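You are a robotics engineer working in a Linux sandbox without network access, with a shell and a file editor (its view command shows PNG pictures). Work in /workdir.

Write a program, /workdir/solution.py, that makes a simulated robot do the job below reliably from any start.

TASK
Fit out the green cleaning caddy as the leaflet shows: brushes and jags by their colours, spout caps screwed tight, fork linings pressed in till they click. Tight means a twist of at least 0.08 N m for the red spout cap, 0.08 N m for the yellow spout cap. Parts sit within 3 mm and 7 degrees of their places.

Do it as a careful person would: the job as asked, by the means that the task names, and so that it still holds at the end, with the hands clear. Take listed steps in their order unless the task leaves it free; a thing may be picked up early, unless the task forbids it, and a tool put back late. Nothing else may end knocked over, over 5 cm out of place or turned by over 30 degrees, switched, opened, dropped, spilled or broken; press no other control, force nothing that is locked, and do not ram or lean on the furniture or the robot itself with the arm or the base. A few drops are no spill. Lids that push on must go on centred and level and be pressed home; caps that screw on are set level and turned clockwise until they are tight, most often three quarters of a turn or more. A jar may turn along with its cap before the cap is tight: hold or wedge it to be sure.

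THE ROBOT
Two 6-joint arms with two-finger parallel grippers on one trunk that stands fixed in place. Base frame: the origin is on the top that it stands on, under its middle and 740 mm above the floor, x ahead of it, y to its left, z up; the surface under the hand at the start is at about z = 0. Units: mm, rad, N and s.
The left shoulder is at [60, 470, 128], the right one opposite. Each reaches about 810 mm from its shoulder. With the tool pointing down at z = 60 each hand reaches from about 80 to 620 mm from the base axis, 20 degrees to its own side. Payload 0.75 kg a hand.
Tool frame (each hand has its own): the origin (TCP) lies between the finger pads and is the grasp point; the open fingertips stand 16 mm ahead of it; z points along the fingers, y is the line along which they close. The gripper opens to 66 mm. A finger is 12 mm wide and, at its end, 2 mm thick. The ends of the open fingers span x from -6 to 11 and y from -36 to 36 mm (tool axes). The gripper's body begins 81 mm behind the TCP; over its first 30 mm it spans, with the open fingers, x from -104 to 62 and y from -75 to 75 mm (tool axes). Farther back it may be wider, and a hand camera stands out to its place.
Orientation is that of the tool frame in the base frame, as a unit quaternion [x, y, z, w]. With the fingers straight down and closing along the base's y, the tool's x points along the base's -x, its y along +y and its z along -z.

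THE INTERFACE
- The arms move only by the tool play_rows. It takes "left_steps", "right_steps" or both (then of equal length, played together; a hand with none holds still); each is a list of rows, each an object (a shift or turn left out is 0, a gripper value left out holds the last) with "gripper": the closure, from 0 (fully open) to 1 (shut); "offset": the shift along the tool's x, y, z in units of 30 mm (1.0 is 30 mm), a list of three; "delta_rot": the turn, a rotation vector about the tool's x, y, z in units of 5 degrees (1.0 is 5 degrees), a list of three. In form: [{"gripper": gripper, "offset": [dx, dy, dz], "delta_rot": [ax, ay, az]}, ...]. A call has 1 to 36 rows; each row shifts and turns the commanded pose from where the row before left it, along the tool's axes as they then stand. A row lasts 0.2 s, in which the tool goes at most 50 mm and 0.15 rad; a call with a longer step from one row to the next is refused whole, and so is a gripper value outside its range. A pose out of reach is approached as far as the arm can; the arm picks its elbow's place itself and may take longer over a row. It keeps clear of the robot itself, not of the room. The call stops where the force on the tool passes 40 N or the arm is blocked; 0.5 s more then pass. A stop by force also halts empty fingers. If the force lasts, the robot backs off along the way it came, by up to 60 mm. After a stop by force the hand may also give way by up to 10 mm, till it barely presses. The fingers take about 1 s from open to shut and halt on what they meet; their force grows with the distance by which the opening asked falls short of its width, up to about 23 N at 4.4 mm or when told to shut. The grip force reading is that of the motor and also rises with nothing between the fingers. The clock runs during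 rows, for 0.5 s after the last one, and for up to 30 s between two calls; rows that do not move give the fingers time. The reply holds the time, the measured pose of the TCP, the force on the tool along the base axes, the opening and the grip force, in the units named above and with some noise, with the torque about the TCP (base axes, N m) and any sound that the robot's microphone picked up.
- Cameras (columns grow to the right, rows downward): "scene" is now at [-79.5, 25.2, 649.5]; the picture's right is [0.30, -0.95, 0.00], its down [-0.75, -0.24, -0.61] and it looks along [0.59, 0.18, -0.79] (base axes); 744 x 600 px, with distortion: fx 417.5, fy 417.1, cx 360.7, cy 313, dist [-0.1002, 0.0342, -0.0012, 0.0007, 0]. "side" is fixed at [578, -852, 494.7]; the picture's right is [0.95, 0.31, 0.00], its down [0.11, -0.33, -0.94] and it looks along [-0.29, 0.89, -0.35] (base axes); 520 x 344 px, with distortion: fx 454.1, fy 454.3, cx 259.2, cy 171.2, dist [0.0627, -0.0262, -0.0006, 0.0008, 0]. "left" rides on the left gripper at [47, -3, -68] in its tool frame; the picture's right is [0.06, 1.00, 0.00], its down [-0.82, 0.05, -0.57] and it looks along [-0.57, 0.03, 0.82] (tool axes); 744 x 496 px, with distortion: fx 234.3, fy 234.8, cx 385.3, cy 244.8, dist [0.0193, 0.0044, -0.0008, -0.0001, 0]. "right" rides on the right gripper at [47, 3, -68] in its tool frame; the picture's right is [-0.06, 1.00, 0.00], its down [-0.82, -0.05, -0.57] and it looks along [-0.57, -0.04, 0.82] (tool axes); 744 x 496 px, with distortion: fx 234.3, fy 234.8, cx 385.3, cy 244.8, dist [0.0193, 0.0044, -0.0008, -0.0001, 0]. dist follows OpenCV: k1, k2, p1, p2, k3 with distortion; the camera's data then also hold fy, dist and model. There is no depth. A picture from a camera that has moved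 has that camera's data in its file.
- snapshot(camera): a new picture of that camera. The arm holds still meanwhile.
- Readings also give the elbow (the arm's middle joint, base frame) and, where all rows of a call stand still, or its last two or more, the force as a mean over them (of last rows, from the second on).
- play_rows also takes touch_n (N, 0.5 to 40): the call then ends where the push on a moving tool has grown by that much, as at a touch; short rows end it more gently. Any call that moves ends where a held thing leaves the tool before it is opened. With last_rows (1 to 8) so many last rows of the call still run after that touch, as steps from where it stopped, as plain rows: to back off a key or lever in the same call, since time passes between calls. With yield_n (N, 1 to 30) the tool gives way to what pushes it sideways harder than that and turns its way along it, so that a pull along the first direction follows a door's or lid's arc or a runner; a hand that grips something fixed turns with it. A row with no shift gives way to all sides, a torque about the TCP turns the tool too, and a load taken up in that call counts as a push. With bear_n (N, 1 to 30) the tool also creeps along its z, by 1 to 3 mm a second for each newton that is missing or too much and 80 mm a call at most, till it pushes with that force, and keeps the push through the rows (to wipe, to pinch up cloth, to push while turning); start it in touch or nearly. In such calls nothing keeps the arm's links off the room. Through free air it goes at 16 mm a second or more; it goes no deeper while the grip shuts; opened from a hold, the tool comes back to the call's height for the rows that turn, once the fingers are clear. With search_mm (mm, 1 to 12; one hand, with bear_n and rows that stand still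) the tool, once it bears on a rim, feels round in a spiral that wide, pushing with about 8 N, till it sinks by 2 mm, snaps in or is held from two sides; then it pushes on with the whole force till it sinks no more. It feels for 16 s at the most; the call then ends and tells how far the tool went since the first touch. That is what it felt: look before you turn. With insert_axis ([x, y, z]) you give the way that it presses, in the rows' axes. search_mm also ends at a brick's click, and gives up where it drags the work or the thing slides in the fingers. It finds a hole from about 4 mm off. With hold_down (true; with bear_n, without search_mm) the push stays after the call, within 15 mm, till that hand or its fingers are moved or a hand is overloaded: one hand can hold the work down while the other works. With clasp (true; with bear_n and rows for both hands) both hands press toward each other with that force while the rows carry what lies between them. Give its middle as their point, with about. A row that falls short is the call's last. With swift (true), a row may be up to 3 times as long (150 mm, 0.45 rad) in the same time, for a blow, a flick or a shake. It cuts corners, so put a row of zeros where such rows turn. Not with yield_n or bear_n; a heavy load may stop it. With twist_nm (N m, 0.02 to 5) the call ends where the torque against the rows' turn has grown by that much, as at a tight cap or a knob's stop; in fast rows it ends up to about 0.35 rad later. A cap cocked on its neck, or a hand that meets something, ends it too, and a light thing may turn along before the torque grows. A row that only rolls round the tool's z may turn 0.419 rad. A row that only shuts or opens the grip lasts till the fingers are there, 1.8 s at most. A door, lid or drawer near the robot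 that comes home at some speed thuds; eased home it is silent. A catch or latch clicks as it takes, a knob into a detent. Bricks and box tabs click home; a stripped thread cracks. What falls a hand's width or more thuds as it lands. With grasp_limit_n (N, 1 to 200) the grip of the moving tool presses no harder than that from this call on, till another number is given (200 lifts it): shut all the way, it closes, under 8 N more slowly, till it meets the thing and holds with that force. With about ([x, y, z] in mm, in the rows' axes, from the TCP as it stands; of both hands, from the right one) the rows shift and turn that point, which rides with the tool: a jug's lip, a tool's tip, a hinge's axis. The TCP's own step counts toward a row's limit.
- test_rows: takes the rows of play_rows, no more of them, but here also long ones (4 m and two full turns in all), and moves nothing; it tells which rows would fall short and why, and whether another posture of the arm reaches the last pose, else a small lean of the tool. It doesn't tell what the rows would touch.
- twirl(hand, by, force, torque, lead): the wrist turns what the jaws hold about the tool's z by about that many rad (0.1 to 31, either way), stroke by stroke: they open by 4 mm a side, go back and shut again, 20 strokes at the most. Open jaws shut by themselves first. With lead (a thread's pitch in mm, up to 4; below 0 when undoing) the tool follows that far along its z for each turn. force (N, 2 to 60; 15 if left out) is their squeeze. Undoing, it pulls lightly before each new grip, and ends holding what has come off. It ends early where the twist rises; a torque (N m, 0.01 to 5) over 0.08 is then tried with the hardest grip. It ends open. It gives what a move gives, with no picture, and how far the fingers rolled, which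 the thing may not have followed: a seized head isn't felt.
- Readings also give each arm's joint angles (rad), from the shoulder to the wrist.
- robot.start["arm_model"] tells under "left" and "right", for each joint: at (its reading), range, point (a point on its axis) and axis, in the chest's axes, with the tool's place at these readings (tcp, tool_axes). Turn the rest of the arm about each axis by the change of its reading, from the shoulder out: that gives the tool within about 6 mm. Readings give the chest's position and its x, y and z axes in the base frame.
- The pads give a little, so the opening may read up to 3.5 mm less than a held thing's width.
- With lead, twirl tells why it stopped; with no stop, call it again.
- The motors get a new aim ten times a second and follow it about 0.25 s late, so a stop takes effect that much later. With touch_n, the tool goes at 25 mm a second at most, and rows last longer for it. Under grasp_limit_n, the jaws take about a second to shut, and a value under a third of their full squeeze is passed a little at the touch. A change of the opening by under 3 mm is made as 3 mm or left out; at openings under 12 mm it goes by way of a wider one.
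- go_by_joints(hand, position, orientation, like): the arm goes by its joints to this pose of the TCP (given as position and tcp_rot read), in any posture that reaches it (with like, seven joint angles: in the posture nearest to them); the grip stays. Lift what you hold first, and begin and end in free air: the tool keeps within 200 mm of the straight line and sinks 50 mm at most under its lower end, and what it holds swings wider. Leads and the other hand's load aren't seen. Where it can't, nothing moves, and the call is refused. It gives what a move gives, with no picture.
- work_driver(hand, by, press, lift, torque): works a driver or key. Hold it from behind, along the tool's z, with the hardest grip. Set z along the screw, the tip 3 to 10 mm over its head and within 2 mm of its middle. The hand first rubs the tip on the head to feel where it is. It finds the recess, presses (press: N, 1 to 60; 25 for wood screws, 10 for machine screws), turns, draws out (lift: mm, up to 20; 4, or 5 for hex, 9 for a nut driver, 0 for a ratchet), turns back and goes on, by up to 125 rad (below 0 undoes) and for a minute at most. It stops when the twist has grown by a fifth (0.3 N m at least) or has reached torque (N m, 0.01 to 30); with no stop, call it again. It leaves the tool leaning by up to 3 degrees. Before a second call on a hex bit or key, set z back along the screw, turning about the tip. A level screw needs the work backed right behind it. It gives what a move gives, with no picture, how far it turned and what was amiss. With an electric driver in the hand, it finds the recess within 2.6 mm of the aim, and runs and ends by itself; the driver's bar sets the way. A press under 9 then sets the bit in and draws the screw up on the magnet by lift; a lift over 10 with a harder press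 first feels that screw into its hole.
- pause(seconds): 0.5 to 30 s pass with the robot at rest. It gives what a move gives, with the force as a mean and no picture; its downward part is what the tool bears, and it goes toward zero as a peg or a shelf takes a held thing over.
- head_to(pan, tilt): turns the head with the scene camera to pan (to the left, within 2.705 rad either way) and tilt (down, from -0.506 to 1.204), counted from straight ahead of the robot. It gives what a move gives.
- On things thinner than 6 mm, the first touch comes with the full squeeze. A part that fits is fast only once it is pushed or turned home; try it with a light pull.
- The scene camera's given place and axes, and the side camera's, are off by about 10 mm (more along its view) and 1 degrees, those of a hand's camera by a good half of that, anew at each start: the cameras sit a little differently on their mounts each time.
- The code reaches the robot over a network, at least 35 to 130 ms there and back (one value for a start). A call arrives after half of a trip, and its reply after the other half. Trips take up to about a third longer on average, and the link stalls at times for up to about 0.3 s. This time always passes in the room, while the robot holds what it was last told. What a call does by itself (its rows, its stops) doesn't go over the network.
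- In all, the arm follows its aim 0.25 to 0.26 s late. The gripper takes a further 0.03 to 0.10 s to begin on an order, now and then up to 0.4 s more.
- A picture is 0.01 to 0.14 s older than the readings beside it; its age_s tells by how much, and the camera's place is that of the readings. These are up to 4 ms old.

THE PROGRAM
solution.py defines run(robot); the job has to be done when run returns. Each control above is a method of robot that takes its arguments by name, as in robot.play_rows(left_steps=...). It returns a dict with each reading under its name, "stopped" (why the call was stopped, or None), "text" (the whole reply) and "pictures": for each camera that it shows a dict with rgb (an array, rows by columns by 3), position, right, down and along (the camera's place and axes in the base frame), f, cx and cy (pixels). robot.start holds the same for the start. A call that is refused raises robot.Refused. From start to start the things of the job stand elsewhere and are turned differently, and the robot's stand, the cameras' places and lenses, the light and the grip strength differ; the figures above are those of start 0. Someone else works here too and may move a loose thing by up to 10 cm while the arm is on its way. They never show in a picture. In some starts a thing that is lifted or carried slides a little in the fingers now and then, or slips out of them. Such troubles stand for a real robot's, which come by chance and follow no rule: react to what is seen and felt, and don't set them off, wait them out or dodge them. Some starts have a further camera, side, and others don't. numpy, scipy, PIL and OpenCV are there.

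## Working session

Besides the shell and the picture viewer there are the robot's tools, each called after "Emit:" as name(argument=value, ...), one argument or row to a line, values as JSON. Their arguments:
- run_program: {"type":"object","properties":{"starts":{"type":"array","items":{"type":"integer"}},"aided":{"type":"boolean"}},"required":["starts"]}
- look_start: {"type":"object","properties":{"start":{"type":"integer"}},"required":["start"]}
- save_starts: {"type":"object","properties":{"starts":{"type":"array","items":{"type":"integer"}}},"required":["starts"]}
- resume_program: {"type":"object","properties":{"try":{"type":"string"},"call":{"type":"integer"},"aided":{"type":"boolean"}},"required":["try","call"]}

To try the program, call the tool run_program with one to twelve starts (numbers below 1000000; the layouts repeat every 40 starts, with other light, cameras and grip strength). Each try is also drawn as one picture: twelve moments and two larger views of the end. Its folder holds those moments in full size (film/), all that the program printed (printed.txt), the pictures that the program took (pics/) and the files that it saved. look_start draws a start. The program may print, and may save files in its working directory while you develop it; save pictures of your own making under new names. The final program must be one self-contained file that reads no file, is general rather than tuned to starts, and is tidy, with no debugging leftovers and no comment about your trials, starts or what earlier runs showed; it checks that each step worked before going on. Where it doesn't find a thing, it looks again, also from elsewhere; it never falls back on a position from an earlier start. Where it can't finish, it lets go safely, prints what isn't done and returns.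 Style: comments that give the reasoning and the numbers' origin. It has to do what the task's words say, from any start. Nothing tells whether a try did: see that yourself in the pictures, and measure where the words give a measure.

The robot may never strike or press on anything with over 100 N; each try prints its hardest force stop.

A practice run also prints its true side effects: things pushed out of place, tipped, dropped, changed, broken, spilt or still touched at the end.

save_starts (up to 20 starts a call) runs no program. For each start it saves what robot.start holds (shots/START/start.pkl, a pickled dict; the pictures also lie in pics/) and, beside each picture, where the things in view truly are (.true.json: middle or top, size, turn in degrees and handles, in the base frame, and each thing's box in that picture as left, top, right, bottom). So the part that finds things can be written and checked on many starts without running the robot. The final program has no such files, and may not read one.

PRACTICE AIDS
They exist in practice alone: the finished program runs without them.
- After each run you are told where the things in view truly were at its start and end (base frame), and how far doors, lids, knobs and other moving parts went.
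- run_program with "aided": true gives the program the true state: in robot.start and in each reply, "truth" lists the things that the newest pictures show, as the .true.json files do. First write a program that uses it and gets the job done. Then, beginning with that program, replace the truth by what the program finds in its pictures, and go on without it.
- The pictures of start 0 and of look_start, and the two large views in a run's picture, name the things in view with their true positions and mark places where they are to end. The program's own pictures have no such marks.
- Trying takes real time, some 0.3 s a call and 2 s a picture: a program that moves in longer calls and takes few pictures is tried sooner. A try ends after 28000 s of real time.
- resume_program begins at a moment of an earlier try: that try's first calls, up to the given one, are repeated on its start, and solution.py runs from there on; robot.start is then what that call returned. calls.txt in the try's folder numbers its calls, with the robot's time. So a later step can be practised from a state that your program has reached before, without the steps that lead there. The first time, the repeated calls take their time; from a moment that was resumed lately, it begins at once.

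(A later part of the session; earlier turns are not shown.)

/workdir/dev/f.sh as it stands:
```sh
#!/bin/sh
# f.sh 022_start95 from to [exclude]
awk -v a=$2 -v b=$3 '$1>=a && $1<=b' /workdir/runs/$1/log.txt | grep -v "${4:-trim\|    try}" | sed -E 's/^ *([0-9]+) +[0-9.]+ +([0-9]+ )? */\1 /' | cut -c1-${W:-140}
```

```bash
cd /workdir/dev; sed -n 231,431p ../src/90_job.py; ./f.sh 028_start141 400 425
```

```text
        target = raised(self.turning_pose(arm, place), -np.clip(part.turned / 5, 0, 2))
        arm.line(target, 8)
        arm.settle(target, 0.8)
        reply = arm.call("twirl", hand=arm.hand, **how)
        arm.adrift = True
        part.turned += reply["fingers rolled"]
        note("  twirl %.2f" % reply["fingers rolled"], reply["strokes"], vtext(difference(arm.tool, target)), reply["left_ft_torque"], arm.width, arm.sounds)  # DEV
        return reply["fingers rolled"], reply["stopped"] or ""

    def leave_cap(self, arm):
        arm.open_to(CAP_OPENING)
        arm.withdraw(arm.tool)

    def check_cap(self, arm, part, place, walked=False):
        """Makes sure from above that the cap is on its bottle. Pads that slip on a cap walk off it and
        can lever the bottle up in its pocket, where it sticks askew: then it is set straight again."""
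        target, goal = self.turning_pose(arm, place), self.goal(place)
        part.pose, part.lean, part.views = goal, LOOSE, []
        view = self.look(arm, [part])
        if not walked and self.inspect(part, place, view):
            self.world.refit_seated(self.fitted[place.host], view)
            return
        aside = part.middle - apply(goal, part.kind.solid.centre) if self.world.confirm(part, view) else np.inf
        if np.linalg.norm(aside) > 20:
            if self.still_there(self.fitted[place.host], [view]):
                part.turned = None
            raise Setback(f"the {place.name} is not on its bottle")
        note("  straighten", aside)  # DEV
        part.pose, askew = goal, shift(*aside[:2]) @ target
        arm.line(backed_off(askew))
        if self.reach(arm, askew):
            arm.open_to(0)
            arm.line(target, 3, learn=0)
            arm.press(8)
        self.leave_cap(arm)

    def screw_tight(self, arm, part, place):
        """Turns a cap that sits on its neck, from straight above; the square pocket holds the bottle.

        The cap is tight when it meets the full twist at the end of its thread or, a little short of
        that, in two goes running. One that jams early, or never gets tight, is undone: until then,
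        lifting it would lift the bottle.
        """
        arm.open_to(CAP_OPENING)
        self.go(arm, backed_off(self.turning_pose(arm, place)))
        self.check_cap(arm, part, place)
        stops = 0
        for _ in range(9):
            roll, end = self.twirl(arm, part, place, by=5.0, force=15, torque=CAP_TWIST, lead=CAP_PITCH)
            slipped_at = re.search(r"about ([\d.]+) N m", end)
            firm = float(slipped_at.group(1)) > 1.25 * TIGHT if slipped_at else "twist" in end
            stops = 1 + stops * (roll < 1.2) if firm else 0
            if end:
                walked = apart(arm.tool, self.turning_pose(arm, place))[0] > 7
                self.leave_cap(arm)
                self.check_cap(arm, part, place, walked)
            if part.turned > (np.inf, THREAD, 0.65 * THREAD)[stops]:
                return
            if stops == 2:
                break
        for _ in np.arange(min(part.turned, THREAD + 1.5) + 2, 0, -5):
            self.twirl(arm, part, place, by=-5.0, force=25, torque=1.0)
        self.leave_cap(arm)
        part.turned = None
        raise Setback(f"the {place.name} does not get tight")

    # ---- the order of the work

    def advance(self, part, place):
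        """Takes the part one step on: to a free spot, into its place or, a cap, tight. Tells if it is done."""
        if part.turned is not None:
            self.screw_tight(self.arms["left"], part, place)
            return True
        if part.pose is None:
            self.find(part)
        plan = Plan(self.world, self.arms, part, place, self.goal(place))
        arm = self.take(plan)
        if arm is None:
            self.make_room(plan)
            return False
        pose, there = plan.destination(arm)
        note("carry", there, pose_text(pose), pose_text(pose @ inv(arm.grip)))  # DEV
        if not there:
            self.put_down(arm, pose)
            return False
        self.insert(arm, place, pose)
        part.turned = 0.0 if place.fix == "screw" else None
        self.let_go(arm)
        view = self.look(arm, [part])
        if place.fix == "click":
            part.pose = place.kind.spun_like(self.goal(place), part.pose)
        elif not self.inspect(part, place, view):
            self.world.confirm(part, view)
            raise Setback(f"the {place.name} does not sit in its place")
        return place.fix != "screw"

    def empty_hands(self, place=None):
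        """After a setback the hands put down what they hold, if they can so that it gets on toward this place."""
        for arm in self.arms.values():
            if arm.held:
                onward = (place, self.goal(place)) if place and arm.held.kind is place.kind else ()
                self.put_down(arm, Plan(self.world, self.arms, arm.held, *onward).destination(arm, False)[0])

    def workable(self, place):
        """Whether the place's host is in, and the hand has room to turn a cap."""
        if place.host and place.host not in self.fitted:
            return False
        others = self.world.things([part for part in self.world.parts if not part.place or part.place.name == place.host])
        return place.fix != "screw" or gripper(FULL_OPENING).gaps(self.over_cap(place), others, 5).min() > 2

    def fill(self, place):
        """Works at one place until it is filled or its host has come out. False if it has had too many setbacks."""
        spare = [part for part in self.world.parts if part.kind is place.kind and not part.place]
        part = min(spare, key=lambda part: np.inf if part.pose is None else np.linalg.norm(part.middle - self.goal(place)[:3, 3]))
        for arm in self.arms.values():
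            arm.barred = []
        setbacks, shaken = 0, False
        for _ in range(25):
            try:
                self.empty_hands(place)
                if shaken and place.host and not self.still_there(self.fitted[place.host], []):
                    self.strike_off(self.fitted[place.host])
                    return True
                shaken = False
                if self.advance(part, place):
                    part.place = place
                    return True
            except (Setback, self.robot.Refused) as setback:
                note("SETBACK", setback)  # DEV
                setbacks, shaken = setbacks + 1, True
                if setbacks == 10:
                    print(f"Giving up on the {place.name}: {setback}.")
                    break
        return False

    def still_there(self, part, views):
        """Whether a fitted part shows in its place: in these pictures, or else in closer ones."""
        top, eyes = part.middle + 0.5 * part.kind.solid.radius * EZ, []
        for _ in range(4):
            chosen = self.world.best_views(part, top, views)
            match = self.world.rate(part, chosen, part.pose, LOOSE, sliver=4) if chosen else NO_MATCH
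            note("  final", part.place.name, len(chosen), "%.2f" % match.score, show(part, match))  # DEV
            if match.score > FOUND - 0.1 and np.less(apart(part.kind.spun_like(match.pose, part.pose), part.pose), (15, 12 * DEG)).all():
                return True
            view = self.look_at(top, 120, eyes, [part]) if len(eyes) < 3 else None
            if view is None:
                break
            views, eyes = [view], eyes + [view.eye]
        return len(eyes) < 2

    def strike_off(self, part):
        """Takes a part off the finished ones, along with all that it bears."""
        for other in self.world.parts:
            if (other.place and other.place.host == part.place.name) or (not other.place and other.turned is not None):
                other.lose()
        part.lose()

    def review_caddy(self):
        """Looks over the finished places, and strikes off any whose part is gone."""
        views = list(self.sweep(190, [], [(0, 130), (0, 0), (0, -130)]))
        for part in self.fitted.values():
            if part.place and not self.still_there(part, views):
                self.strike_off(part)

    def persist(self, action):
        """Has a few goes at something that a setback should not end."""
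        for _ in range(4):
            with contextlib.suppress(Setback, self.robot.Refused):
                return action()

    def missing(self):
        return [place for place in chosen_places(self.world.places) if place.name not in self.fitted]

    def work_through(self):
        """Fills the missing places in the leaflet's order, going back a few times where a host comes out."""
        given_up = []
        for _ in range(len(self.missing()) + 8):
            places = [place for place in self.missing() if place.name not in given_up and self.workable(place)]
            places and note("=====", places[0].name)  # DEV
            if places and not self.fill(places[0]):
                given_up.append(places[0].name)

    def run(self):
        try:
            self.survey()
        except Setback as setback:
            print(f"Nothing is done: {setback}.")
            return
        for _ in range(2):
            self.work_through()
            self.persist(self.empty_hands)
            self.persist(self.review_caddy)
            if not self.missing():
                break
        for arm in self.arms.values():
            self.persist(functools.partial(self.rest, arm))
        print("Not done: " + ", ".join(place.name for place in self.missing()) if self.missing() else "The caddy is fitted out.")


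def run(robot):
    Job(robot).run()
400 feel r0.0 level 6.6 [-0.02 -0.39  8.46] [ 0.4 -0.5  3.3]
401 feel r0.0 level 6.0 [-0.52  0.03  7.55] [ 1.2 -1.5  0.8]
402 feel r1.0 level 4.6 [-0.74 -0.23  5.14] [ 1.7 -1.   0. ]
403 feel r0.0 level 1.1 [-0.62  0.19  2.12] [-0.2 -1.4  0.7]
403 down True [-0.6 0.2 2.1 | -0.1 -0.1 -0.0] [-0.2 -1.4  0.7]
405 released [0.1 0.1 -0.2 | -0.0 0.0 -0.0]
408 inspect 0.75 [-0.9 -0.0 2.9 | -0.7 0.1 1.9] (292.6,281.0,87.3 t0.2 a70 y-28.4) err -0.4,-0.0,1.3 t0
408 ===== solvent bottle
408 pick solvent bottle right 17.0 (601.5,-72.1,31.3 t33.3 a-3 y-28.9) (0, 0, 54.224999999999994) 66.0 skew18
413 confirm solvent bottle 0.27 (625.1,-40.9,21.2 t89.0 a148 y148.8) err -27.9,-0.9,-0.8 t90
413 SETBACK the solvent bottle is no longer where it was
416 detect solvent bottle 0.82 (652.2,-41.2,22.2 t89.0 a-68 y-68.2) err -0.8,-1.2,0.2 t90
416 SETBACK the solvent bottle can't be gripped where it lies
419 detect solvent bottle 0.79 (652.2,-41.4,21.8 t89.4 a-66 y-66.1) err -0.8,-1.4,-0.2 t90
419 SETBACK the solvent bottle can't be gripped where it lies
421 detect solvent bottle 0.76 (651.7,-41.5,21.7 t88.7 a-66 y-66.2) err -1.3,-1.5,-0.3 t90
421 SETBACK the solvent bottle can't be gripped where it lies
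423 detect solvent bottle 0.76 (652.1,-41.5,21.6 t88.8 a-65 y-65.7) err -0.9,-1.5,-0.4 t90
423 SETBACK the solvent bottle can't be gripped where it lies
425 detect solvent bottle 0.78 (652.0,-41.5,21.7 t89.5 a-66 y-66.3) err -1.0,-1.5,-0.3 t90
425 SETBACK the solvent bottle can't be gripped where it lies
```

```bash
cd /workdir/dev; Z=1.0 N=2 PW=1480 python3 g3.py 028141:413,416,419,423; ls /workdir/runs/028_start141 /workdir/runs/028_start141/film; cat ../src/45_models.py ../src/40_hand.py
```

```text
/workdir/runs/028_start141:
calls.txt
film
film.png
log.txt
pics
printed.txt
rec.pkl
solution.py
views.pkl

/workdir/runs/028_start141/film:
00_0s.png
01_50s.png
02_85s.png
03_150s.png
04_234s.png
05_362s.png
06_497s.png
07_694s.png
08_856s.png
09_1055s.png
10_1236s.png
11_1503s.png
# ======================================================================================
# The shapes of the job, fitted to close pictures from the hand cameras. A part's origin is
# the middle of its foot and its z points up when it is in its place.
# ======================================================================================

MAT = 12.0  # the mat's top over the table
DECK = 42.0  # the caddy's deck over the table
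END_TOP, PIN_TOP = 62.1, 62.5  # the tops of the caddy's two end blocks and of the guide's pin


def caddy_shape():
    """The caddy in its own frame: origin on the table under its middle, y along it, label at -x."""
    pieces = [box((-72, 72), (-150, 150), (MAT, DECK), "green"), lathe([(2.7, DECK), (2.7, PIN_TOP)], "pale", (42, 45), 12)]
    marks = [rectangle((-32, 75), (57.2, 106.2), DECK), rectangle((-30, -102), (35.2, 35.2), DECK),
             rectangle((38, -40), (45.2, 45.2), DECK), ring(25.6, DECK, (-36, -28), 48), ring(4.4, DECK, (42, 105), 16)]
    for side in (1, -1):
        pieces.append(box((-74.6, 74.6), (145.2 * side, 178.6 * side), (MAT, END_TOP), "green", bevel=2.5))
        pieces.append(box((71.7 * side, 74.9 * side), (-150, 150), (MAT, 48.9), "green"))
        marks.append(rectangle((0, 162 * side), (70.8, 16.8), END_TOP))
    return Solid(pieces, [Mark(points, EZ) for points in marks], rounded=True)


def block_shape():
    bands = (("blue", -52.5, -17.5), ("yellow", -17.5, 17.5), ("red", 17.5, 52.5))
    marks = [Mark(ring(2.75, 40, (x, y), 12), EZ) for x in (-15, 15) for y in (-35, 0, 35)]
    for y in (-17.5, 17.5):
        marks += [Mark([(-28, y, z), (28, y, z)], EZ * (z - 20)) for z in (0, 40)]
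        marks += [Mark([(x, y, 0), (x, y, 40)], EX * x) for x in (-28, 28)]
    return Solid([box((-28, 28), ys, (0, 40), colour) for colour, *ys in bands], marks)


def tin_shape():
    return Solid([lathe([(25, 0), (25, 22)], "pale", sides=36), lathe([(25.1, 22), (25.1, 30)], "blue", sides=36)],
                 [Mark(ring(19.5, 30, sides=36), EZ, "pale")] +
                 [Mark(ring(25.1, 22, sides=36)[[k - 1, k]], rot_z((k - 0.5) * np.pi / 18)[:3, 0]) for k in range(36)])


def guide_shape():
    return Solid([lathe([(8.85, 0), (9.45, 4), (9.85, 11.9), (4.55, 30)], "brass")],
                 [Mark(ring(3.1, 30, sides=16), EZ, "black"), Mark(ring(3.1, 0, sides=16), -EZ, "black")])


def bottle_shape(colour, half, shoulder, top, label_half, bands):
    """A square bottle with the same bands (colour, from, to) on all four sides."""
    marks = [Mark(ring(7.8, top), EZ)]
    for quarter in range(4):
        R = rot_z(quarter * np.pi / 2)
        for band, low, high in bands:
            corners = [(half, -label_half, low), (half, label_half, low), (half, label_half, high), (half, -label_half, high)]
            marks.append(Mark(apply(R, corners), R[:3, 0], band))
    return Solid([box((-half, half), (-half, half), (0, shoulder), colour, bevel=3.2),
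                  lathe([(9.7, shoulder - 1), (9.7, top)], colour)], marks, rounded=True)


def cap_shape(colour):
    return Solid([lathe([(13.45, 0), (13.45, 17.4)], colour), lathe([(7, 17.4), (3.9, 23)], colour, sides=16),
                  lathe([(3.9, 23), (1.95, 40)], colour, sides=12)], [Mark(ring(11, 0), -EZ)])


def rod_shape(colour, neck, neck_top, head, head_top, tip, metal):
    """A jag or a brush: a stem, a coloured collar, a neck and a head."""
    return Solid([lathe([(2.3, 0), (2.3, 14)], "brass", sides=12), lathe([(4.5, 14), (4.5, 25.7)], colour, sides=16),
                  lathe([(neck, 25.7), (neck, neck_top)], "brass", sides=8),
                  lathe([(head, neck_top), (head, head_top), (0.5, tip)], metal, sides=16)], spacing=1.5)


def handle_shape():
    return Solid([lathe([(3.9, 0), (3.9, 21.2)], "brass", sides=12), lathe([(7.9, 21.2), (8.9, 29.6), (8.4, 41)], "walnut"),
                  lathe([(8.4, 41), (12, 62), (12, 97), (8, 110)], "walnut")])


def fork_shape():
    def plate(*corners):
        return prism([(side * x, z) for x, z in corners for side in (1, -1)], (-8, 8), "black")
    horns = [box((25.9 * side, 42 * side), (-8, 8), (107.7, 140), "black") for side in (1, -1)]
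    return Solid([plate((35, 0), (35, 45.5), (26.9, 70)), plate((26.9, 70), (42, 100), (42, 107.7))] + horns)


def lining_shape():
    pieces = []
    for side in (1, -1):
        half = [(0, 8.4), (25.3 * side, 8.4), (25.3 * side, 43.4), (19.7 * side, 43.4), (0, 19.1)]
        pieces += [prism(half, (-12.5, 12.5), "orange"), box((-25.3, 25.3), (9.5 * side, 12.5 * side), (0, 8.4), "orange")]
    return Solid(pieces)


def leaflet_shape(ys):
    return Solid([prism([(198, 0), (204, 0), (367, 266), (361, 266)], ys)])


CADDY = caddy_shape()
# What stands fast round the caddy, in the caddy's frame: what things may rest on, and the rest.
TABLE = Solid([box((-420, 440), (-1300, 432), (-60, 0))])
MAT_SHAPE = Solid([box((-113.4, 194), (-429, 428), (-60, MAT))])
RACK_SOCKETS = [(145, y, 18.5) for y in range(-140, 141, 56)]  # where the foot of a part in a holder stands
FORK_SOCKETS, HANDLE_SOCKET = [(135, 235, 15), (135, 305, 15)], (100, -395, 16)
HOLDERS = [Solid([box((134, 156), (-160, 160), (0, 31.5))]), Solid([box((87, 114), (-408.5, -382), (0, 38))]),
           Solid([box((x - 44.5, x + 44.5), (y - 16, y + 16), (0, 38)) for x, y, _ in FORK_SOCKETS])]
LEAFLETS = [leaflet_shape((-215, 215)), leaflet_shape((-1100, -620))]
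OTHER_KIT = Solid([box((-120, 200), (-1200, -442), (0, MAT)), box((-110, 190), (-1200, -477), (MAT, 110))])
WALLS = Solid([box((-700, 600), (453, 600), (-50, 900)), box((495, 600), (-1300, 600), (-50, 900))])
UNSEEN = Solid([box((-330, 440), (-470, 432), (0, 100)), box((85, 185), (217, 323), (0, 160)), box((81, 120), (-414, -376), (0, 130))])
# The robot's own head post and the feet of its arms, in the base frame, and the berth that test_rows gives those feet.
ROBOT_PARTS = [Solid([lathe([(55, 0), (55, 100)], sides=12),
                      Piece(np.vstack([ring(28, 100, sides=12), ring(28, 700, (-90, 0), 12)]))])]
ROBOT_PARTS += [Solid([lathe([(108, 0), (108, 22)], at=shoulder[:2], sides=12), lathe([(88, 22), (66, 180)], at=shoulder[:2], sides=12)])
                for shoulder in SHOULDER.values()]
BERTH = Solid([lathe([(130, 0), (130, 80)], sides=12), lathe([(68, 80), (68, 200)], sides=12)])
# ======================================================================================
# The gripper's shape, measured in the hand cameras' pictures (tool frame)
# ======================================================================================

FULL_OPENING = 66.0


class Setback(Exception):
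    """A step did not come off; the job looks again and has another go at it."""


def finger_lines(width):
    """Stretches of the fingers' outline as their own camera sees it, y counted out from the pad."""
    stretches = [((14.56, 15.5, -15), (8.38, 1.8, 16), -0.45, 0.93), ((8.04, 0, 16.08), (-1.56, 0, 16.19), 0.15, 0.85),
                 ((-1.56, 0, 16.19), (-21.69, 5.56, -40), 0.05, 1.1), ((-8.89, 19.85, -30), (-0.15, 9.75, -5), -0.2, 0.2),
                 ((3.11, 1.87, -5), (10.19, 6.34, -43.7), 0.65, 0.93)]
    marks = []
    for side in (1, -1):
        for a, b, *ends in stretches:
            points = np.add(a, np.outer(ends[::side], np.subtract(b, a))) + (0, width / 2, 0)
            marks.append(Mark(points * (1, side, 1), (0.57, 0, -0.82)))
    return Solid([box((0, 1), (0, 1), (-300, -299))], marks, spacing=1.0)


@functools.lru_cache(maxsize=None)
def fingers(width):
    """Both fingers, a little generous, for what they hide in a picture."""
    blade = [(9, 0, 17), (-2, 0, 17), (9, 2.5, 17), (-2, 2.5, 17), (22, 25, -45), (26, 5, -45), (-24, 5, -45), (-22, 25, -45)]
    root = list(itertools.product((-26, 30), (5, 32), (-40, -66)))
    return Solid([Piece(np.add(corners, (0, width / 2, 0)) * (1, side, 1))
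                  for corners in (blade, root) for side in (1, -1)], spacing=50)


@functools.lru_cache(maxsize=None)
def gripper(width):
    """The whole hand up to the wrist. Its body is given 3 mm more than it has, its fingers none."""
    blade = [(8.5, 0, 16), (-2, 0, 16), (8.5, 2.3, 16), (-2, 2.3, 16), (23, 27, -45), (29, 6, -45), (-24, 6, -45), (-21, 27, -45)]
    root = list(itertools.product((-24, 29), (6, 28), (-45, -70)))
    jaws = [Piece(np.add(corners, (0, width / 2, 0)) * (1, side, 1)) for corners in (blade, root) for side in (1, -1)]
    rail, motor = box((-24, 28), (-78, 78), (-67, -103)), box((-60, 25), (-23, 23), (-82, -165))
    cameras = [box((25, 66), (-10, 10), (-66, -95)), box((-115, -57), (-28, 28), (-89, -141))]
    return Solid(jaws + [rail, motor, box((-40, 40), (-40, 40), (-150, -240))] + cameras)
```

View /workdir/pics/a.png

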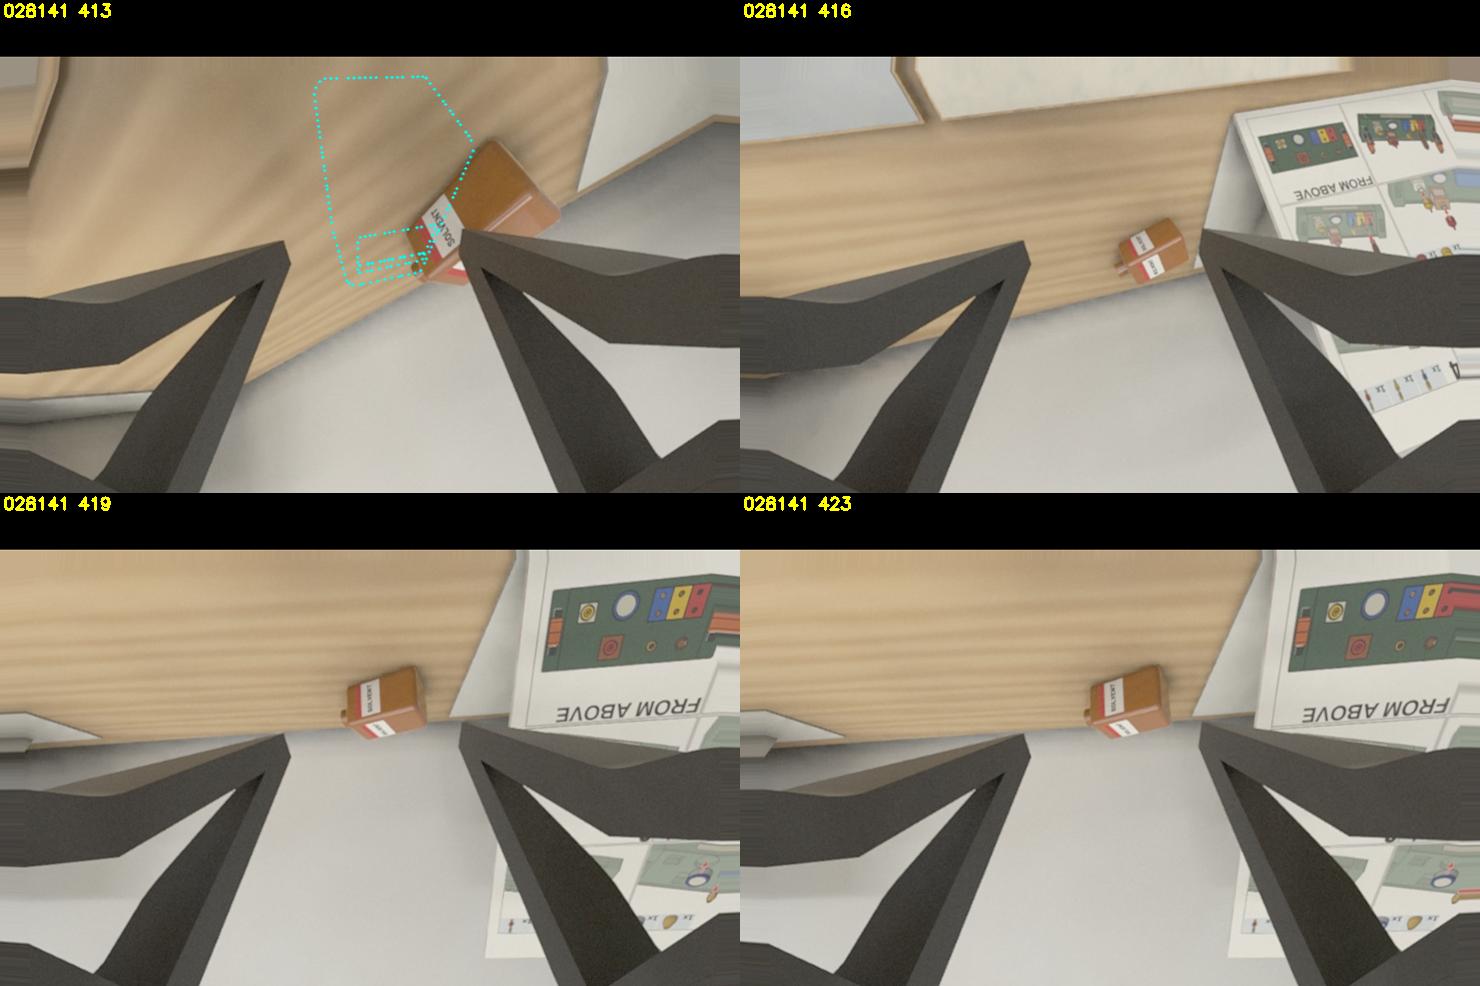

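```bash
cd /workdir/dev; cat p6.py; cat ../src/20_kinematics.py; cat ../src/50_arms.py
```

```text
"""p6.py mode n kinds... : share of random poses with no pick"""
from core import *
import sys,types,rec,time,c5,cv2,pickle
mode,N=sys.argv[1],int(sys.argv[2]);rng=np.random.default_rng(int(os.environ.get('SEED',0)))
A={h:Arm(rec.Replay('016_start40'),h) for h in HANDS}
def setup(name,y0):
    W=World(types.SimpleNamespace(caddy=shift(310,y0,0),arms=A),list(leaflet()));W.surveyed=True;done={}
    for pl,p in zip(W.places,W.parts):
        goal=(done[pl.host].pose if pl.host else W.caddy)@pl.pose
        if pl.kind.name==name: break
        p.pose,p.place=goal,pl;done[pl.name]=p
    used=[]
    for q in W.parts:
        if q is not p and q.pose is None and q.kind.sockets:
            f=next(f for f in q.kind.sockets[::-1] if f not in used);used.append(f);q.pose=W.bench@shift(*f)
    return W,p,pl,goal
if __name__=='__main__':
  out=[]
  for name in sys.argv[3:]:
    res=[];t0=time.time()
    while len(res)<N:
        if mode=='start':
            a=list(c5.R[name].values())[rng.integers(len(c5.R[name]))];xy=np.array(a[:2])+rng.uniform(-30,30,2);y0=a[4]
        else: xy=rng.uniform((-200,-420),(190,420));y0=rng.choice([140,190,190,240,290])
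        W,p,pl,goal=setup(name,y0);k=p.kind
        rests=[r for r in k.rests if mode!='start' or ((abs(r[2,2])<.7)==(a[3]>45) and r[2,2]>-.7 and (k is not LINING or abs(r[2,0])<.5))]
        O=rot_z(rng.uniform(0,7))@rests[rng.integers(len(rests))];P=k.laid(O,xy+(310,y0),0)
        lv=W.level(apply(P,k.solid.corners)[:,:2])
        if lv.min()<-1 or np.ptp(lv)>.5 or lv.max()>(MAT+1 if mode=='start' else DECK+1): continue
        P=raised(P,lv.max());gap=k.solid.gaps(raised(P,1)[None],W.things()[lv.max()>MAT+1 and 1 or 0:]+W.room(),30)[0]
        if gap<(7 if mode=='start' else 1): continue
        p.pose=P;plan=Plan(W,A,p);way=next((i for i,way in enumerate(WAYS) for _ in plan.picks(way,())),None)
        res.append((name,xy,y0,P,gap,way is not None,way))
    bad=[r for r in res if not r[5]];out+=res
    print(name,'no pick %d/%d'%(len(bad),N),np.bincount([r[6] for r in res if r[5]]),'%.1fs each'%((time.time()-t0)/N),[(*map(int,r[1]),int(r[2]),'z%.1f'%r[3][2,2],'g%d'%r[4]) for r in bad][:9],flush=True)
  pickle.dump(out,open('p6_%s_%d.pkl'%(mode,os.getpid()),'wb'))
# ======================================================================================
# The arms' kinematics. Joint angles are those of the right arm; the left one reads its
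# waist and its two rolls with the opposite sign. Lengths are those of robot.start["arm_model"].
# ======================================================================================

HANDS = ("left", "right")
SHOULDER = {"left": np.array([60.0, 470.0, 128.0]), "right": np.array([60.0, -470.0, 128.0])}
JOINT_SIGNS = {"left": np.array([-1, 1, 1, -1, 1, -1]), "right": np.ones(6)}
# test_rows holds a waist back at 1.34 rad toward the middle and 1.08 rad outward, to keep the arm off the trunk.
JOINT_RANGE = {hand: np.array([waist, (-1.815, 1.222), (0.035, 3.107), (-3.054, 3.054), (-1.833, 2.199), (-3.054, 3.054)])
               for hand, waist in (("left", (-1.34, 1.08)), ("right", (-1.08, 1.34)))}
UPPER_ARM, FOREARM, HAND = np.array([59.55, 0.0, 300.0]), 300.0, 199.8
JOINT_STIFFNESS = np.array([90, 240, 240, 95, 100, 10])  # N m per rad, from the force readings while pressing
DOWN = rot_y(np.pi)  # the tool's orientation with the fingers straight down


def spins(axis, angles):
    """Rotation matrices about a coordinate axis (1 for y, 2 for z) for an array of angles."""
    R = np.zeros(np.shape(angles) + (3, 3))
    i, j = (axis + 1) % 3, (axis + 2) % 3
    R[..., axis, axis] = 1
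    R[..., i, i] = R[..., j, j] = np.cos(angles)
    R[..., j, i] = np.sin(angles)
    R[..., i, j] = -R[..., j, i]
    return R


def chain(hand, q):
    """Elbow, wrist and the tool's pose for joint angles q (any number of them at once)."""
    q = np.moveaxis(np.asarray(q, float), -1, 0)
    R = spins(2, q[0]) @ spins(1, q[1])
    elbow = SHOULDER[hand] + R @ UPPER_ARM
    R = R @ spins(1, q[2])
    wrist = elbow + FOREARM * R[..., 2]
    tool = np.zeros(q.shape[1:] + (4, 4))
    tool[..., :3, :3] = R @ spins(2, q[3]) @ spins(1, q[4]) @ spins(2, q[5])
    tool[..., :3, 3] = wrist + HAND * tool[..., :3, 2]
    tool[..., 3, 3] = 1
    return elbow, wrist, tool


def forward(hand, q):
    return chain(hand, q)[2]


def inverse(hand, tool):
    """Joint angles for tool poses, elbow up and wrist bent as at the start; NaN out of reach."""
    wrist = tool[..., :3, 3] - HAND * tool[..., :3, 2] - SHOULDER[hand]
    out, up = np.hypot(wrist[..., 0], wrist[..., 1]), wrist[..., 2]
    upper, kink = np.linalg.norm(UPPER_ARM), np.arctan2(UPPER_ARM[0], UPPER_ARM[2])
    with np.errstate(invalid="ignore"):
        bend = np.arccos((out ** 2 + up ** 2 - upper ** 2 - FOREARM ** 2) / (2 * upper * FOREARM))
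    waist = np.arctan2(wrist[..., 1], wrist[..., 0])
    shoulder = np.arctan2(out, up) - np.arctan2(FOREARM * np.sin(bend), upper + FOREARM * np.cos(bend)) - kink
    M = np.swapaxes(spins(2, waist) @ spins(1, shoulder + bend + kink), -1, -2) @ tool[..., :3, :3]
    return np.stack([waist, shoulder, bend + kink, np.arctan2(M[..., 1, 2], M[..., 0, 2]),
                     np.arccos(np.clip(M[..., 2, 2], -1, 1)), np.arctan2(M[..., 2, 1], -M[..., 2, 0])], -1)


def in_range(hand, q, margin):
    with np.errstate(invalid="ignore"):
        return ((q > JOINT_RANGE[hand][:, 0] + margin) & (q < JOINT_RANGE[hand][:, 1] - margin)).all(-1)


def jacobian(hand, q):
    """Shift and turn of the tool per rad of each joint."""
    tools = forward(hand, q + np.vstack([np.zeros(6), np.eye(6) * 1e-5]))
    return np.array([difference(T, tools[0]) for T in tools[1:]]).T / 1e-5


def lead(q, heading):
    """How far the motors' aim must lie ahead for the joints to come to rest at q.

    The shoulder and elbow sag with the lever of the weight beyond them, and every joint stops
    short by its friction when it comes from one side (heading, -1 to 1). The numbers are fitted
    to the readings after free moves; what is left scatters by 2 to 3 mrad.
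    """
    elbow, wrist, tool = chain("left", np.r_[0.0, q[1:]])
    weight = 0.25 * elbow[0] + 0.5 * wrist[0] + 0.25 * tool[0, 3]
    on_shoulder, on_elbow = (weight - SHOULDER["left"][0]) / 1000, (weight - elbow[0]) / 1000
    sag = np.array([0, 35 * on_shoulder, 25 * on_elbow, 0, 0, 0])
    friction = np.array([2.5, 2 + 28 * abs(on_shoulder), 7, 2.7, 3.3, 2.5])
    return (friction * heading - sag) / 1000
# ======================================================================================
# One arm: its readings, its moves and its camera
# ======================================================================================


STANDOFF = 45.0  # the fingers come at a part, and leave it, along their own axis from this far


def pose_of(position, quaternion):
    T = shift(*position)
    T[:3, :3] = Rotation.from_quat(quaternion).as_matrix()
    return T


def eased(count):
    """Fractions of a move, row by row, that start and end gently."""
    speeds = np.minimum(np.minimum(np.arange(count), np.arange(count)[::-1]) + 1.0, 3)
    return np.cumsum(speeds) / speeds.sum()


class Arm:
    """Poses and joint angles handed to an Arm are true ones: it allows for the errors of its readings."""

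    ROW_MM, ROW_RAD = 44.0, 0.13  # within a row's limits, with room for the lead
    MOST_ROWS = 36

    def __init__(self, robot, hand):
        self.robot, self.hand = robot, hand
        self.set_errors(np.zeros(14))
        self.bias = np.zeros(6)  # the lead that this arm has turned out to need beyond lead()
        self.held, self.pinch = None, None  # the part in the fingers, and how they have it
        self.grip = self.taken = None  # its pose in the tool's frame: as last seen, and as it was taken or last slid
        self.strained = False  # the part has been pushed since it was taken
        self.adrift = True  # the motors' aim is not known exactly
        self.sounds = ""  # what the microphone has picked up during this arm's calls
        self.barred = []  # joint angles that the robot has refused, or that no way led to
        self.trail = []  # the stops of its last route
        self.read(robot.start)
        self.aim = forward(hand, self.q)
        self.told_mount = inv(self.aim) @ View(robot.start["pictures"][hand]).camera
        self.mount, self.mounted = self.told_mount, False

    def read(self, reply):
        """Takes the readings; the pose's digits sharpen the joint angles, which come in mrad."""
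        self.reply = reply
        q = np.delete(reply[self.hand + "_joint angles"], 2) * JOINT_SIGNS[self.hand]
        told = pose_of(reply[self.hand + "_position"], reply[self.hand + "_tcp_rot"])
        weight = 0.0003 / np.array([0.08] * 3 + [0.0006] * 3)
        J = jacobian(self.hand, q) * weight[:, None]
        self.q = q + np.linalg.solve(J.T @ J + np.eye(6), J.T @ (difference(told, forward(self.hand, q)) * weight))
        self.width = reply[self.hand + "_grip_width"]
        self.force = np.array(reply[self.hand + "_contact_force"])

    def set_errors(self, errors):
        """The joints' zero errors, the shift and tilt of the arm's foot, and the shift of its hand."""
        foot = shift(*SHOULDER[self.hand])
        self.offset, self.base, self.tip = errors[:6], foot @ step(np.r_[errors[6:11], 0]) @ inv(foot), shift(*errors[11:])
        self.trim = np.eye(4)  # what is left of the errors in the posture of the latest picture

    def forward(self, joints):
        return self.base @ forward(self.hand, joints) @ self.tip @ self.trim

    def inverse(self, tool):
        return inverse(self.hand, inv(self.base) @ tool @ inv(self.tip @ self.trim))

    @property
    def joints(self):
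        return self.q + self.offset

    @property
    def tool(self):
        return self.forward(self.joints)

    def camera(self, q):
        return self.forward(q + self.offset) @ self.mount

    def call(self, control, **arguments):
        reply = getattr(self.robot, control)(**arguments)
        self.read(reply)
        self.sounds += reply.get("heard") or ""
        if reply["stopped"] or "out of reach" in reply["text"]:
            self.aim, self.adrift = forward(self.hand, self.q), True  # a stop leaves the arm aiming about where it is
        return reply

    def rows(self, rows, **options):
        return self.call("play_rows", **{self.hand + "_steps": rows}, **options)

    def play(self, aims, still=0, **options):
        """Takes the motors' aim through these poses; returns the last reply."""
        rows, passed, start = [], [], self.aim
        for aim in aims:
            v = unstep(inv(self.aim) @ aim)
            count = int(max(np.linalg.norm(v[:3]) / 49, np.linalg.norm(v[3:]) / 0.148)) + 1
            for k in range(count):
                row = unstep(inv(step(v * k / count)) @ step(v * (k + 1) / count))
                rows.append({"offset": (row[:3] / 30).tolist(), "delta_rot": (row[3:] / (5 * DEG)).tolist()})
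            passed += [aim] * count
            self.aim = aim
        passed += [self.aim] * still
        rows += [{} for _ in range(still)]
        for first in range(0, len(rows), self.MOST_ROWS):
            batch = rows[first:first + self.MOST_ROWS]
            # A row that falls short would put all later rows off course, so longer moves are tested first.
            verdict = self.robot.test_rows(**{self.hand + "_steps": batch})["text"] if len(batch) > 4 else ""
            if "fall short" in verdict:
                note("SHORT", verdict)  # DEV
                self.barred.append(inverse(self.hand, passed[first + int(re.search(r"row (\d+)", verdict).group(1)) - 1]) + self.offset)
                self.aim, self.adrift = passed[first - 1] if first else start, True
                raise Setback("the arm can't go that way")
            reply = self.rows(batch, **options)
            if reply["stopped"]:
                break
        return reply

    def follow(self, path, learn=0.4, **options):
        """Moves through true joint angles, one set a row, and takes a share of its miss into the bias."""
        aims, last, heading = [], self.joints, np.zeros(6)
        for q in path:
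            heading = np.clip(heading + (q - last) / 0.002, -1, 1)
            aims.append(forward(self.hand, q - self.offset + lead(q, heading) + self.bias))
            last = q
        reply = self.play(aims, **options)
        if not reply["stopped"]:
            self.bias = np.clip(self.bias + learn * np.clip(last - self.joints, -0.012, 0.012), -0.03, 0.03)
        return reply

    def paced(self, path, row_mm):
        """Joint angles row by row along a finely given path."""
        tools = forward(self.hand, path)
        turned = np.einsum("nij,nij->n", tools[1:, :3, :3], tools[:-1, :3, :3])
        cost = np.maximum(np.linalg.norm(np.diff(tools[:, :3, 3], axis=0), axis=1) / row_mm,
                          np.arccos(np.clip((turned - 1) / 2, -1, 1)) / (self.ROW_RAD * min(1, row_mm / 15)))
        run = np.r_[0, np.cumsum(cost + 1e-9)]
        count = int(np.ceil(run[-1] + min(2, run[-1])))
        return np.array([np.interp(eased(count) * run[-1], run, joint) for joint in path.T]).T

    def line(self, target, row_mm=20.0, **options):
        """Moves the tool straight to a pose."""
        if self.adrift:
            self.anchor()
        here = self.tool
        way = difference(target, here)
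        path = self.inverse(np.array([nudged(here, way * s) for s in np.linspace(0, 1, 25)]))
        if np.isnan(path).any():
            raise Setback("a pose is out of reach")
        return self.follow(self.paced(path, row_mm), **options)

    def travel(self, stops):
        """Moves through sets of joint angles, easing off at each."""
        self.trail = stops
        legs = [self.paced(np.linspace(a, b, 30), self.ROW_MM) for a, b in zip(stops, stops[1:])]
        return self.follow(np.vstack(legs))

    def settle(self, target, within=1.0, point=(0, 0, 0), tries=4):
        """Repeats a short move until a point of the tool has come that close to where it belongs."""
        for _ in range(tries):
            if np.linalg.norm(apply(self.tool, point) - apply(target, point)) < within:
                return
            self.follow([self.inverse(target)], still=1)

    def approach(self, target, touch_n):
        """Moves straight to a pose among other things, gently, with a pause to correct the aim."""
        way = difference(target, self.tool)
        reply = self.line(nudged(target, -way * 8 / max(8, np.linalg.norm(way[:3]))), 5, touch_n=touch_n)
        return reply if reply["stopped"] else self.line(target, 3, touch_n=touch_n)

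    def withdraw(self, start):
        """Backs off along the fingers from about this pose, as far as the joints allow."""
        tools = np.array([start @ shift(0, 0, -back) for back in np.linspace(STANDOFF, 0, 6)])
        self.line(tools[in_range(self.hand, self.inverse(tools), 0.02).argmax()], 10)

    def wipe(self, tools):
        """Moves through poses, one a row, whatever stands in the way: the soft joints give about 1 mm for each newton."""
        path = self.inverse(np.array(tools))
        if np.isnan(path).any():
            raise Setback("a pose is out of reach")
        self.follow(path, learn=0)

    def yielding(self, point):
        """How a point of the tool gives way for each mm that a push from below lifts it."""
        levers = np.array([apply(self.forward(self.joints + change), point) for change in np.eye(6) / 1000]) - apply(self.tool, point)
        way = levers.T @ (levers[:, 2] / JOINT_STIFFNESS)
        return way / way[2]

    def press(self, force, **options):
        """Bears straight down, whichever way the tool leans."""
        reply = self.rows([{}] * 6, bear_n=force, insert_axis=(-self.tool[2, :3]).tolist(), **options)
        self.adrift = True
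        return reply

    def anchor(self):
        """Has the arm stay where it is, pushing on nothing. Rows only add to the aim, so it drifts after stops."""
        self.aim, self.adrift = forward(self.hand, self.q + lead(self.q, 0) + self.bias), False
        self.call("go_by_joints", hand=self.hand, position=self.aim[:3, 3].tolist(),
                  orientation=Rotation.from_matrix(self.aim[:3, :3]).as_quat().tolist(),
                  like=np.insert(self.q * JOINT_SIGNS[self.hand], 2, 0).tolist())

    def open_to(self, width, **options):
        return self.rows([{"gripper": float(np.clip(1 - width / FULL_OPENING, 0, 1))}], **options)

    def look(self):
        """A picture from the hand's camera, placed where that camera truly is."""
        view = View(self.robot.snapshot(camera=self.hand)["pictures"][self.hand])
        q = inverse(self.hand, view.camera @ inv(self.told_mount))
        if np.abs(q - self.q).max() < 0.05:
            self.q = q  # the picture's pose is newer and finer than the last readings
        self.trim = np.eye(4)
        view.arm, view.q, view.camera = self, self.q, self.camera(self.q)
        view.blockers = [(fingers(round(self.width)), inv(self.mount))]
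        return view

    def calibrate_mount(self, view):
        """Finds how the camera sits on the hand from the outline of the open fingers."""
        solid = finger_lines(FULL_OPENING)
        view.camera, view.blockers = self.told_mount, []
        outline = Outline(view, solid, np.eye(4), limit=80)
        brightness = np.log(cv2.GaussianBlur(view.rgb.astype(np.float32).mean(2), (0, 0), 1.5) + 10)
        points, best = apply(inv(view.camera), outline.points), np.zeros(3)
        for pitch, count in (((2, 2, 3), 8), ((0.7, 0.7, 1), 3)):
            grid = best + np.array(list(itertools.product(range(-count, count + 1), repeat=3))) * pitch
            uv = view.pixels(points - grid[:, None])
            inner, outer = (view.sample(uv + side * outline.across, brightness) for side in (4, -4))
            best = grid[np.clip(inner - outer, -0.7, 0.7).mean(1).argmin()]  # dark inside, light outside
        view.camera = camera = view.camera @ shift(*best)
        fit = Fit([view], solid, lambda x: camera @ step(x) @ inv(camera), [3] * 3 + [0.01] * 3, reaches=(8, 6, 4, 3))
        note("mount", "%.2f" % fit.support, unstep(inv(self.told_mount) @ inv(fit.pose) @ camera))  # DEV
        if fit.support > 0.55:
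            self.mount, self.mounted = inv(fit.pose) @ camera, True
        view.camera, view.blockers = self.tool @ self.mount, [(fingers(round(self.width)), inv(self.mount))]
```

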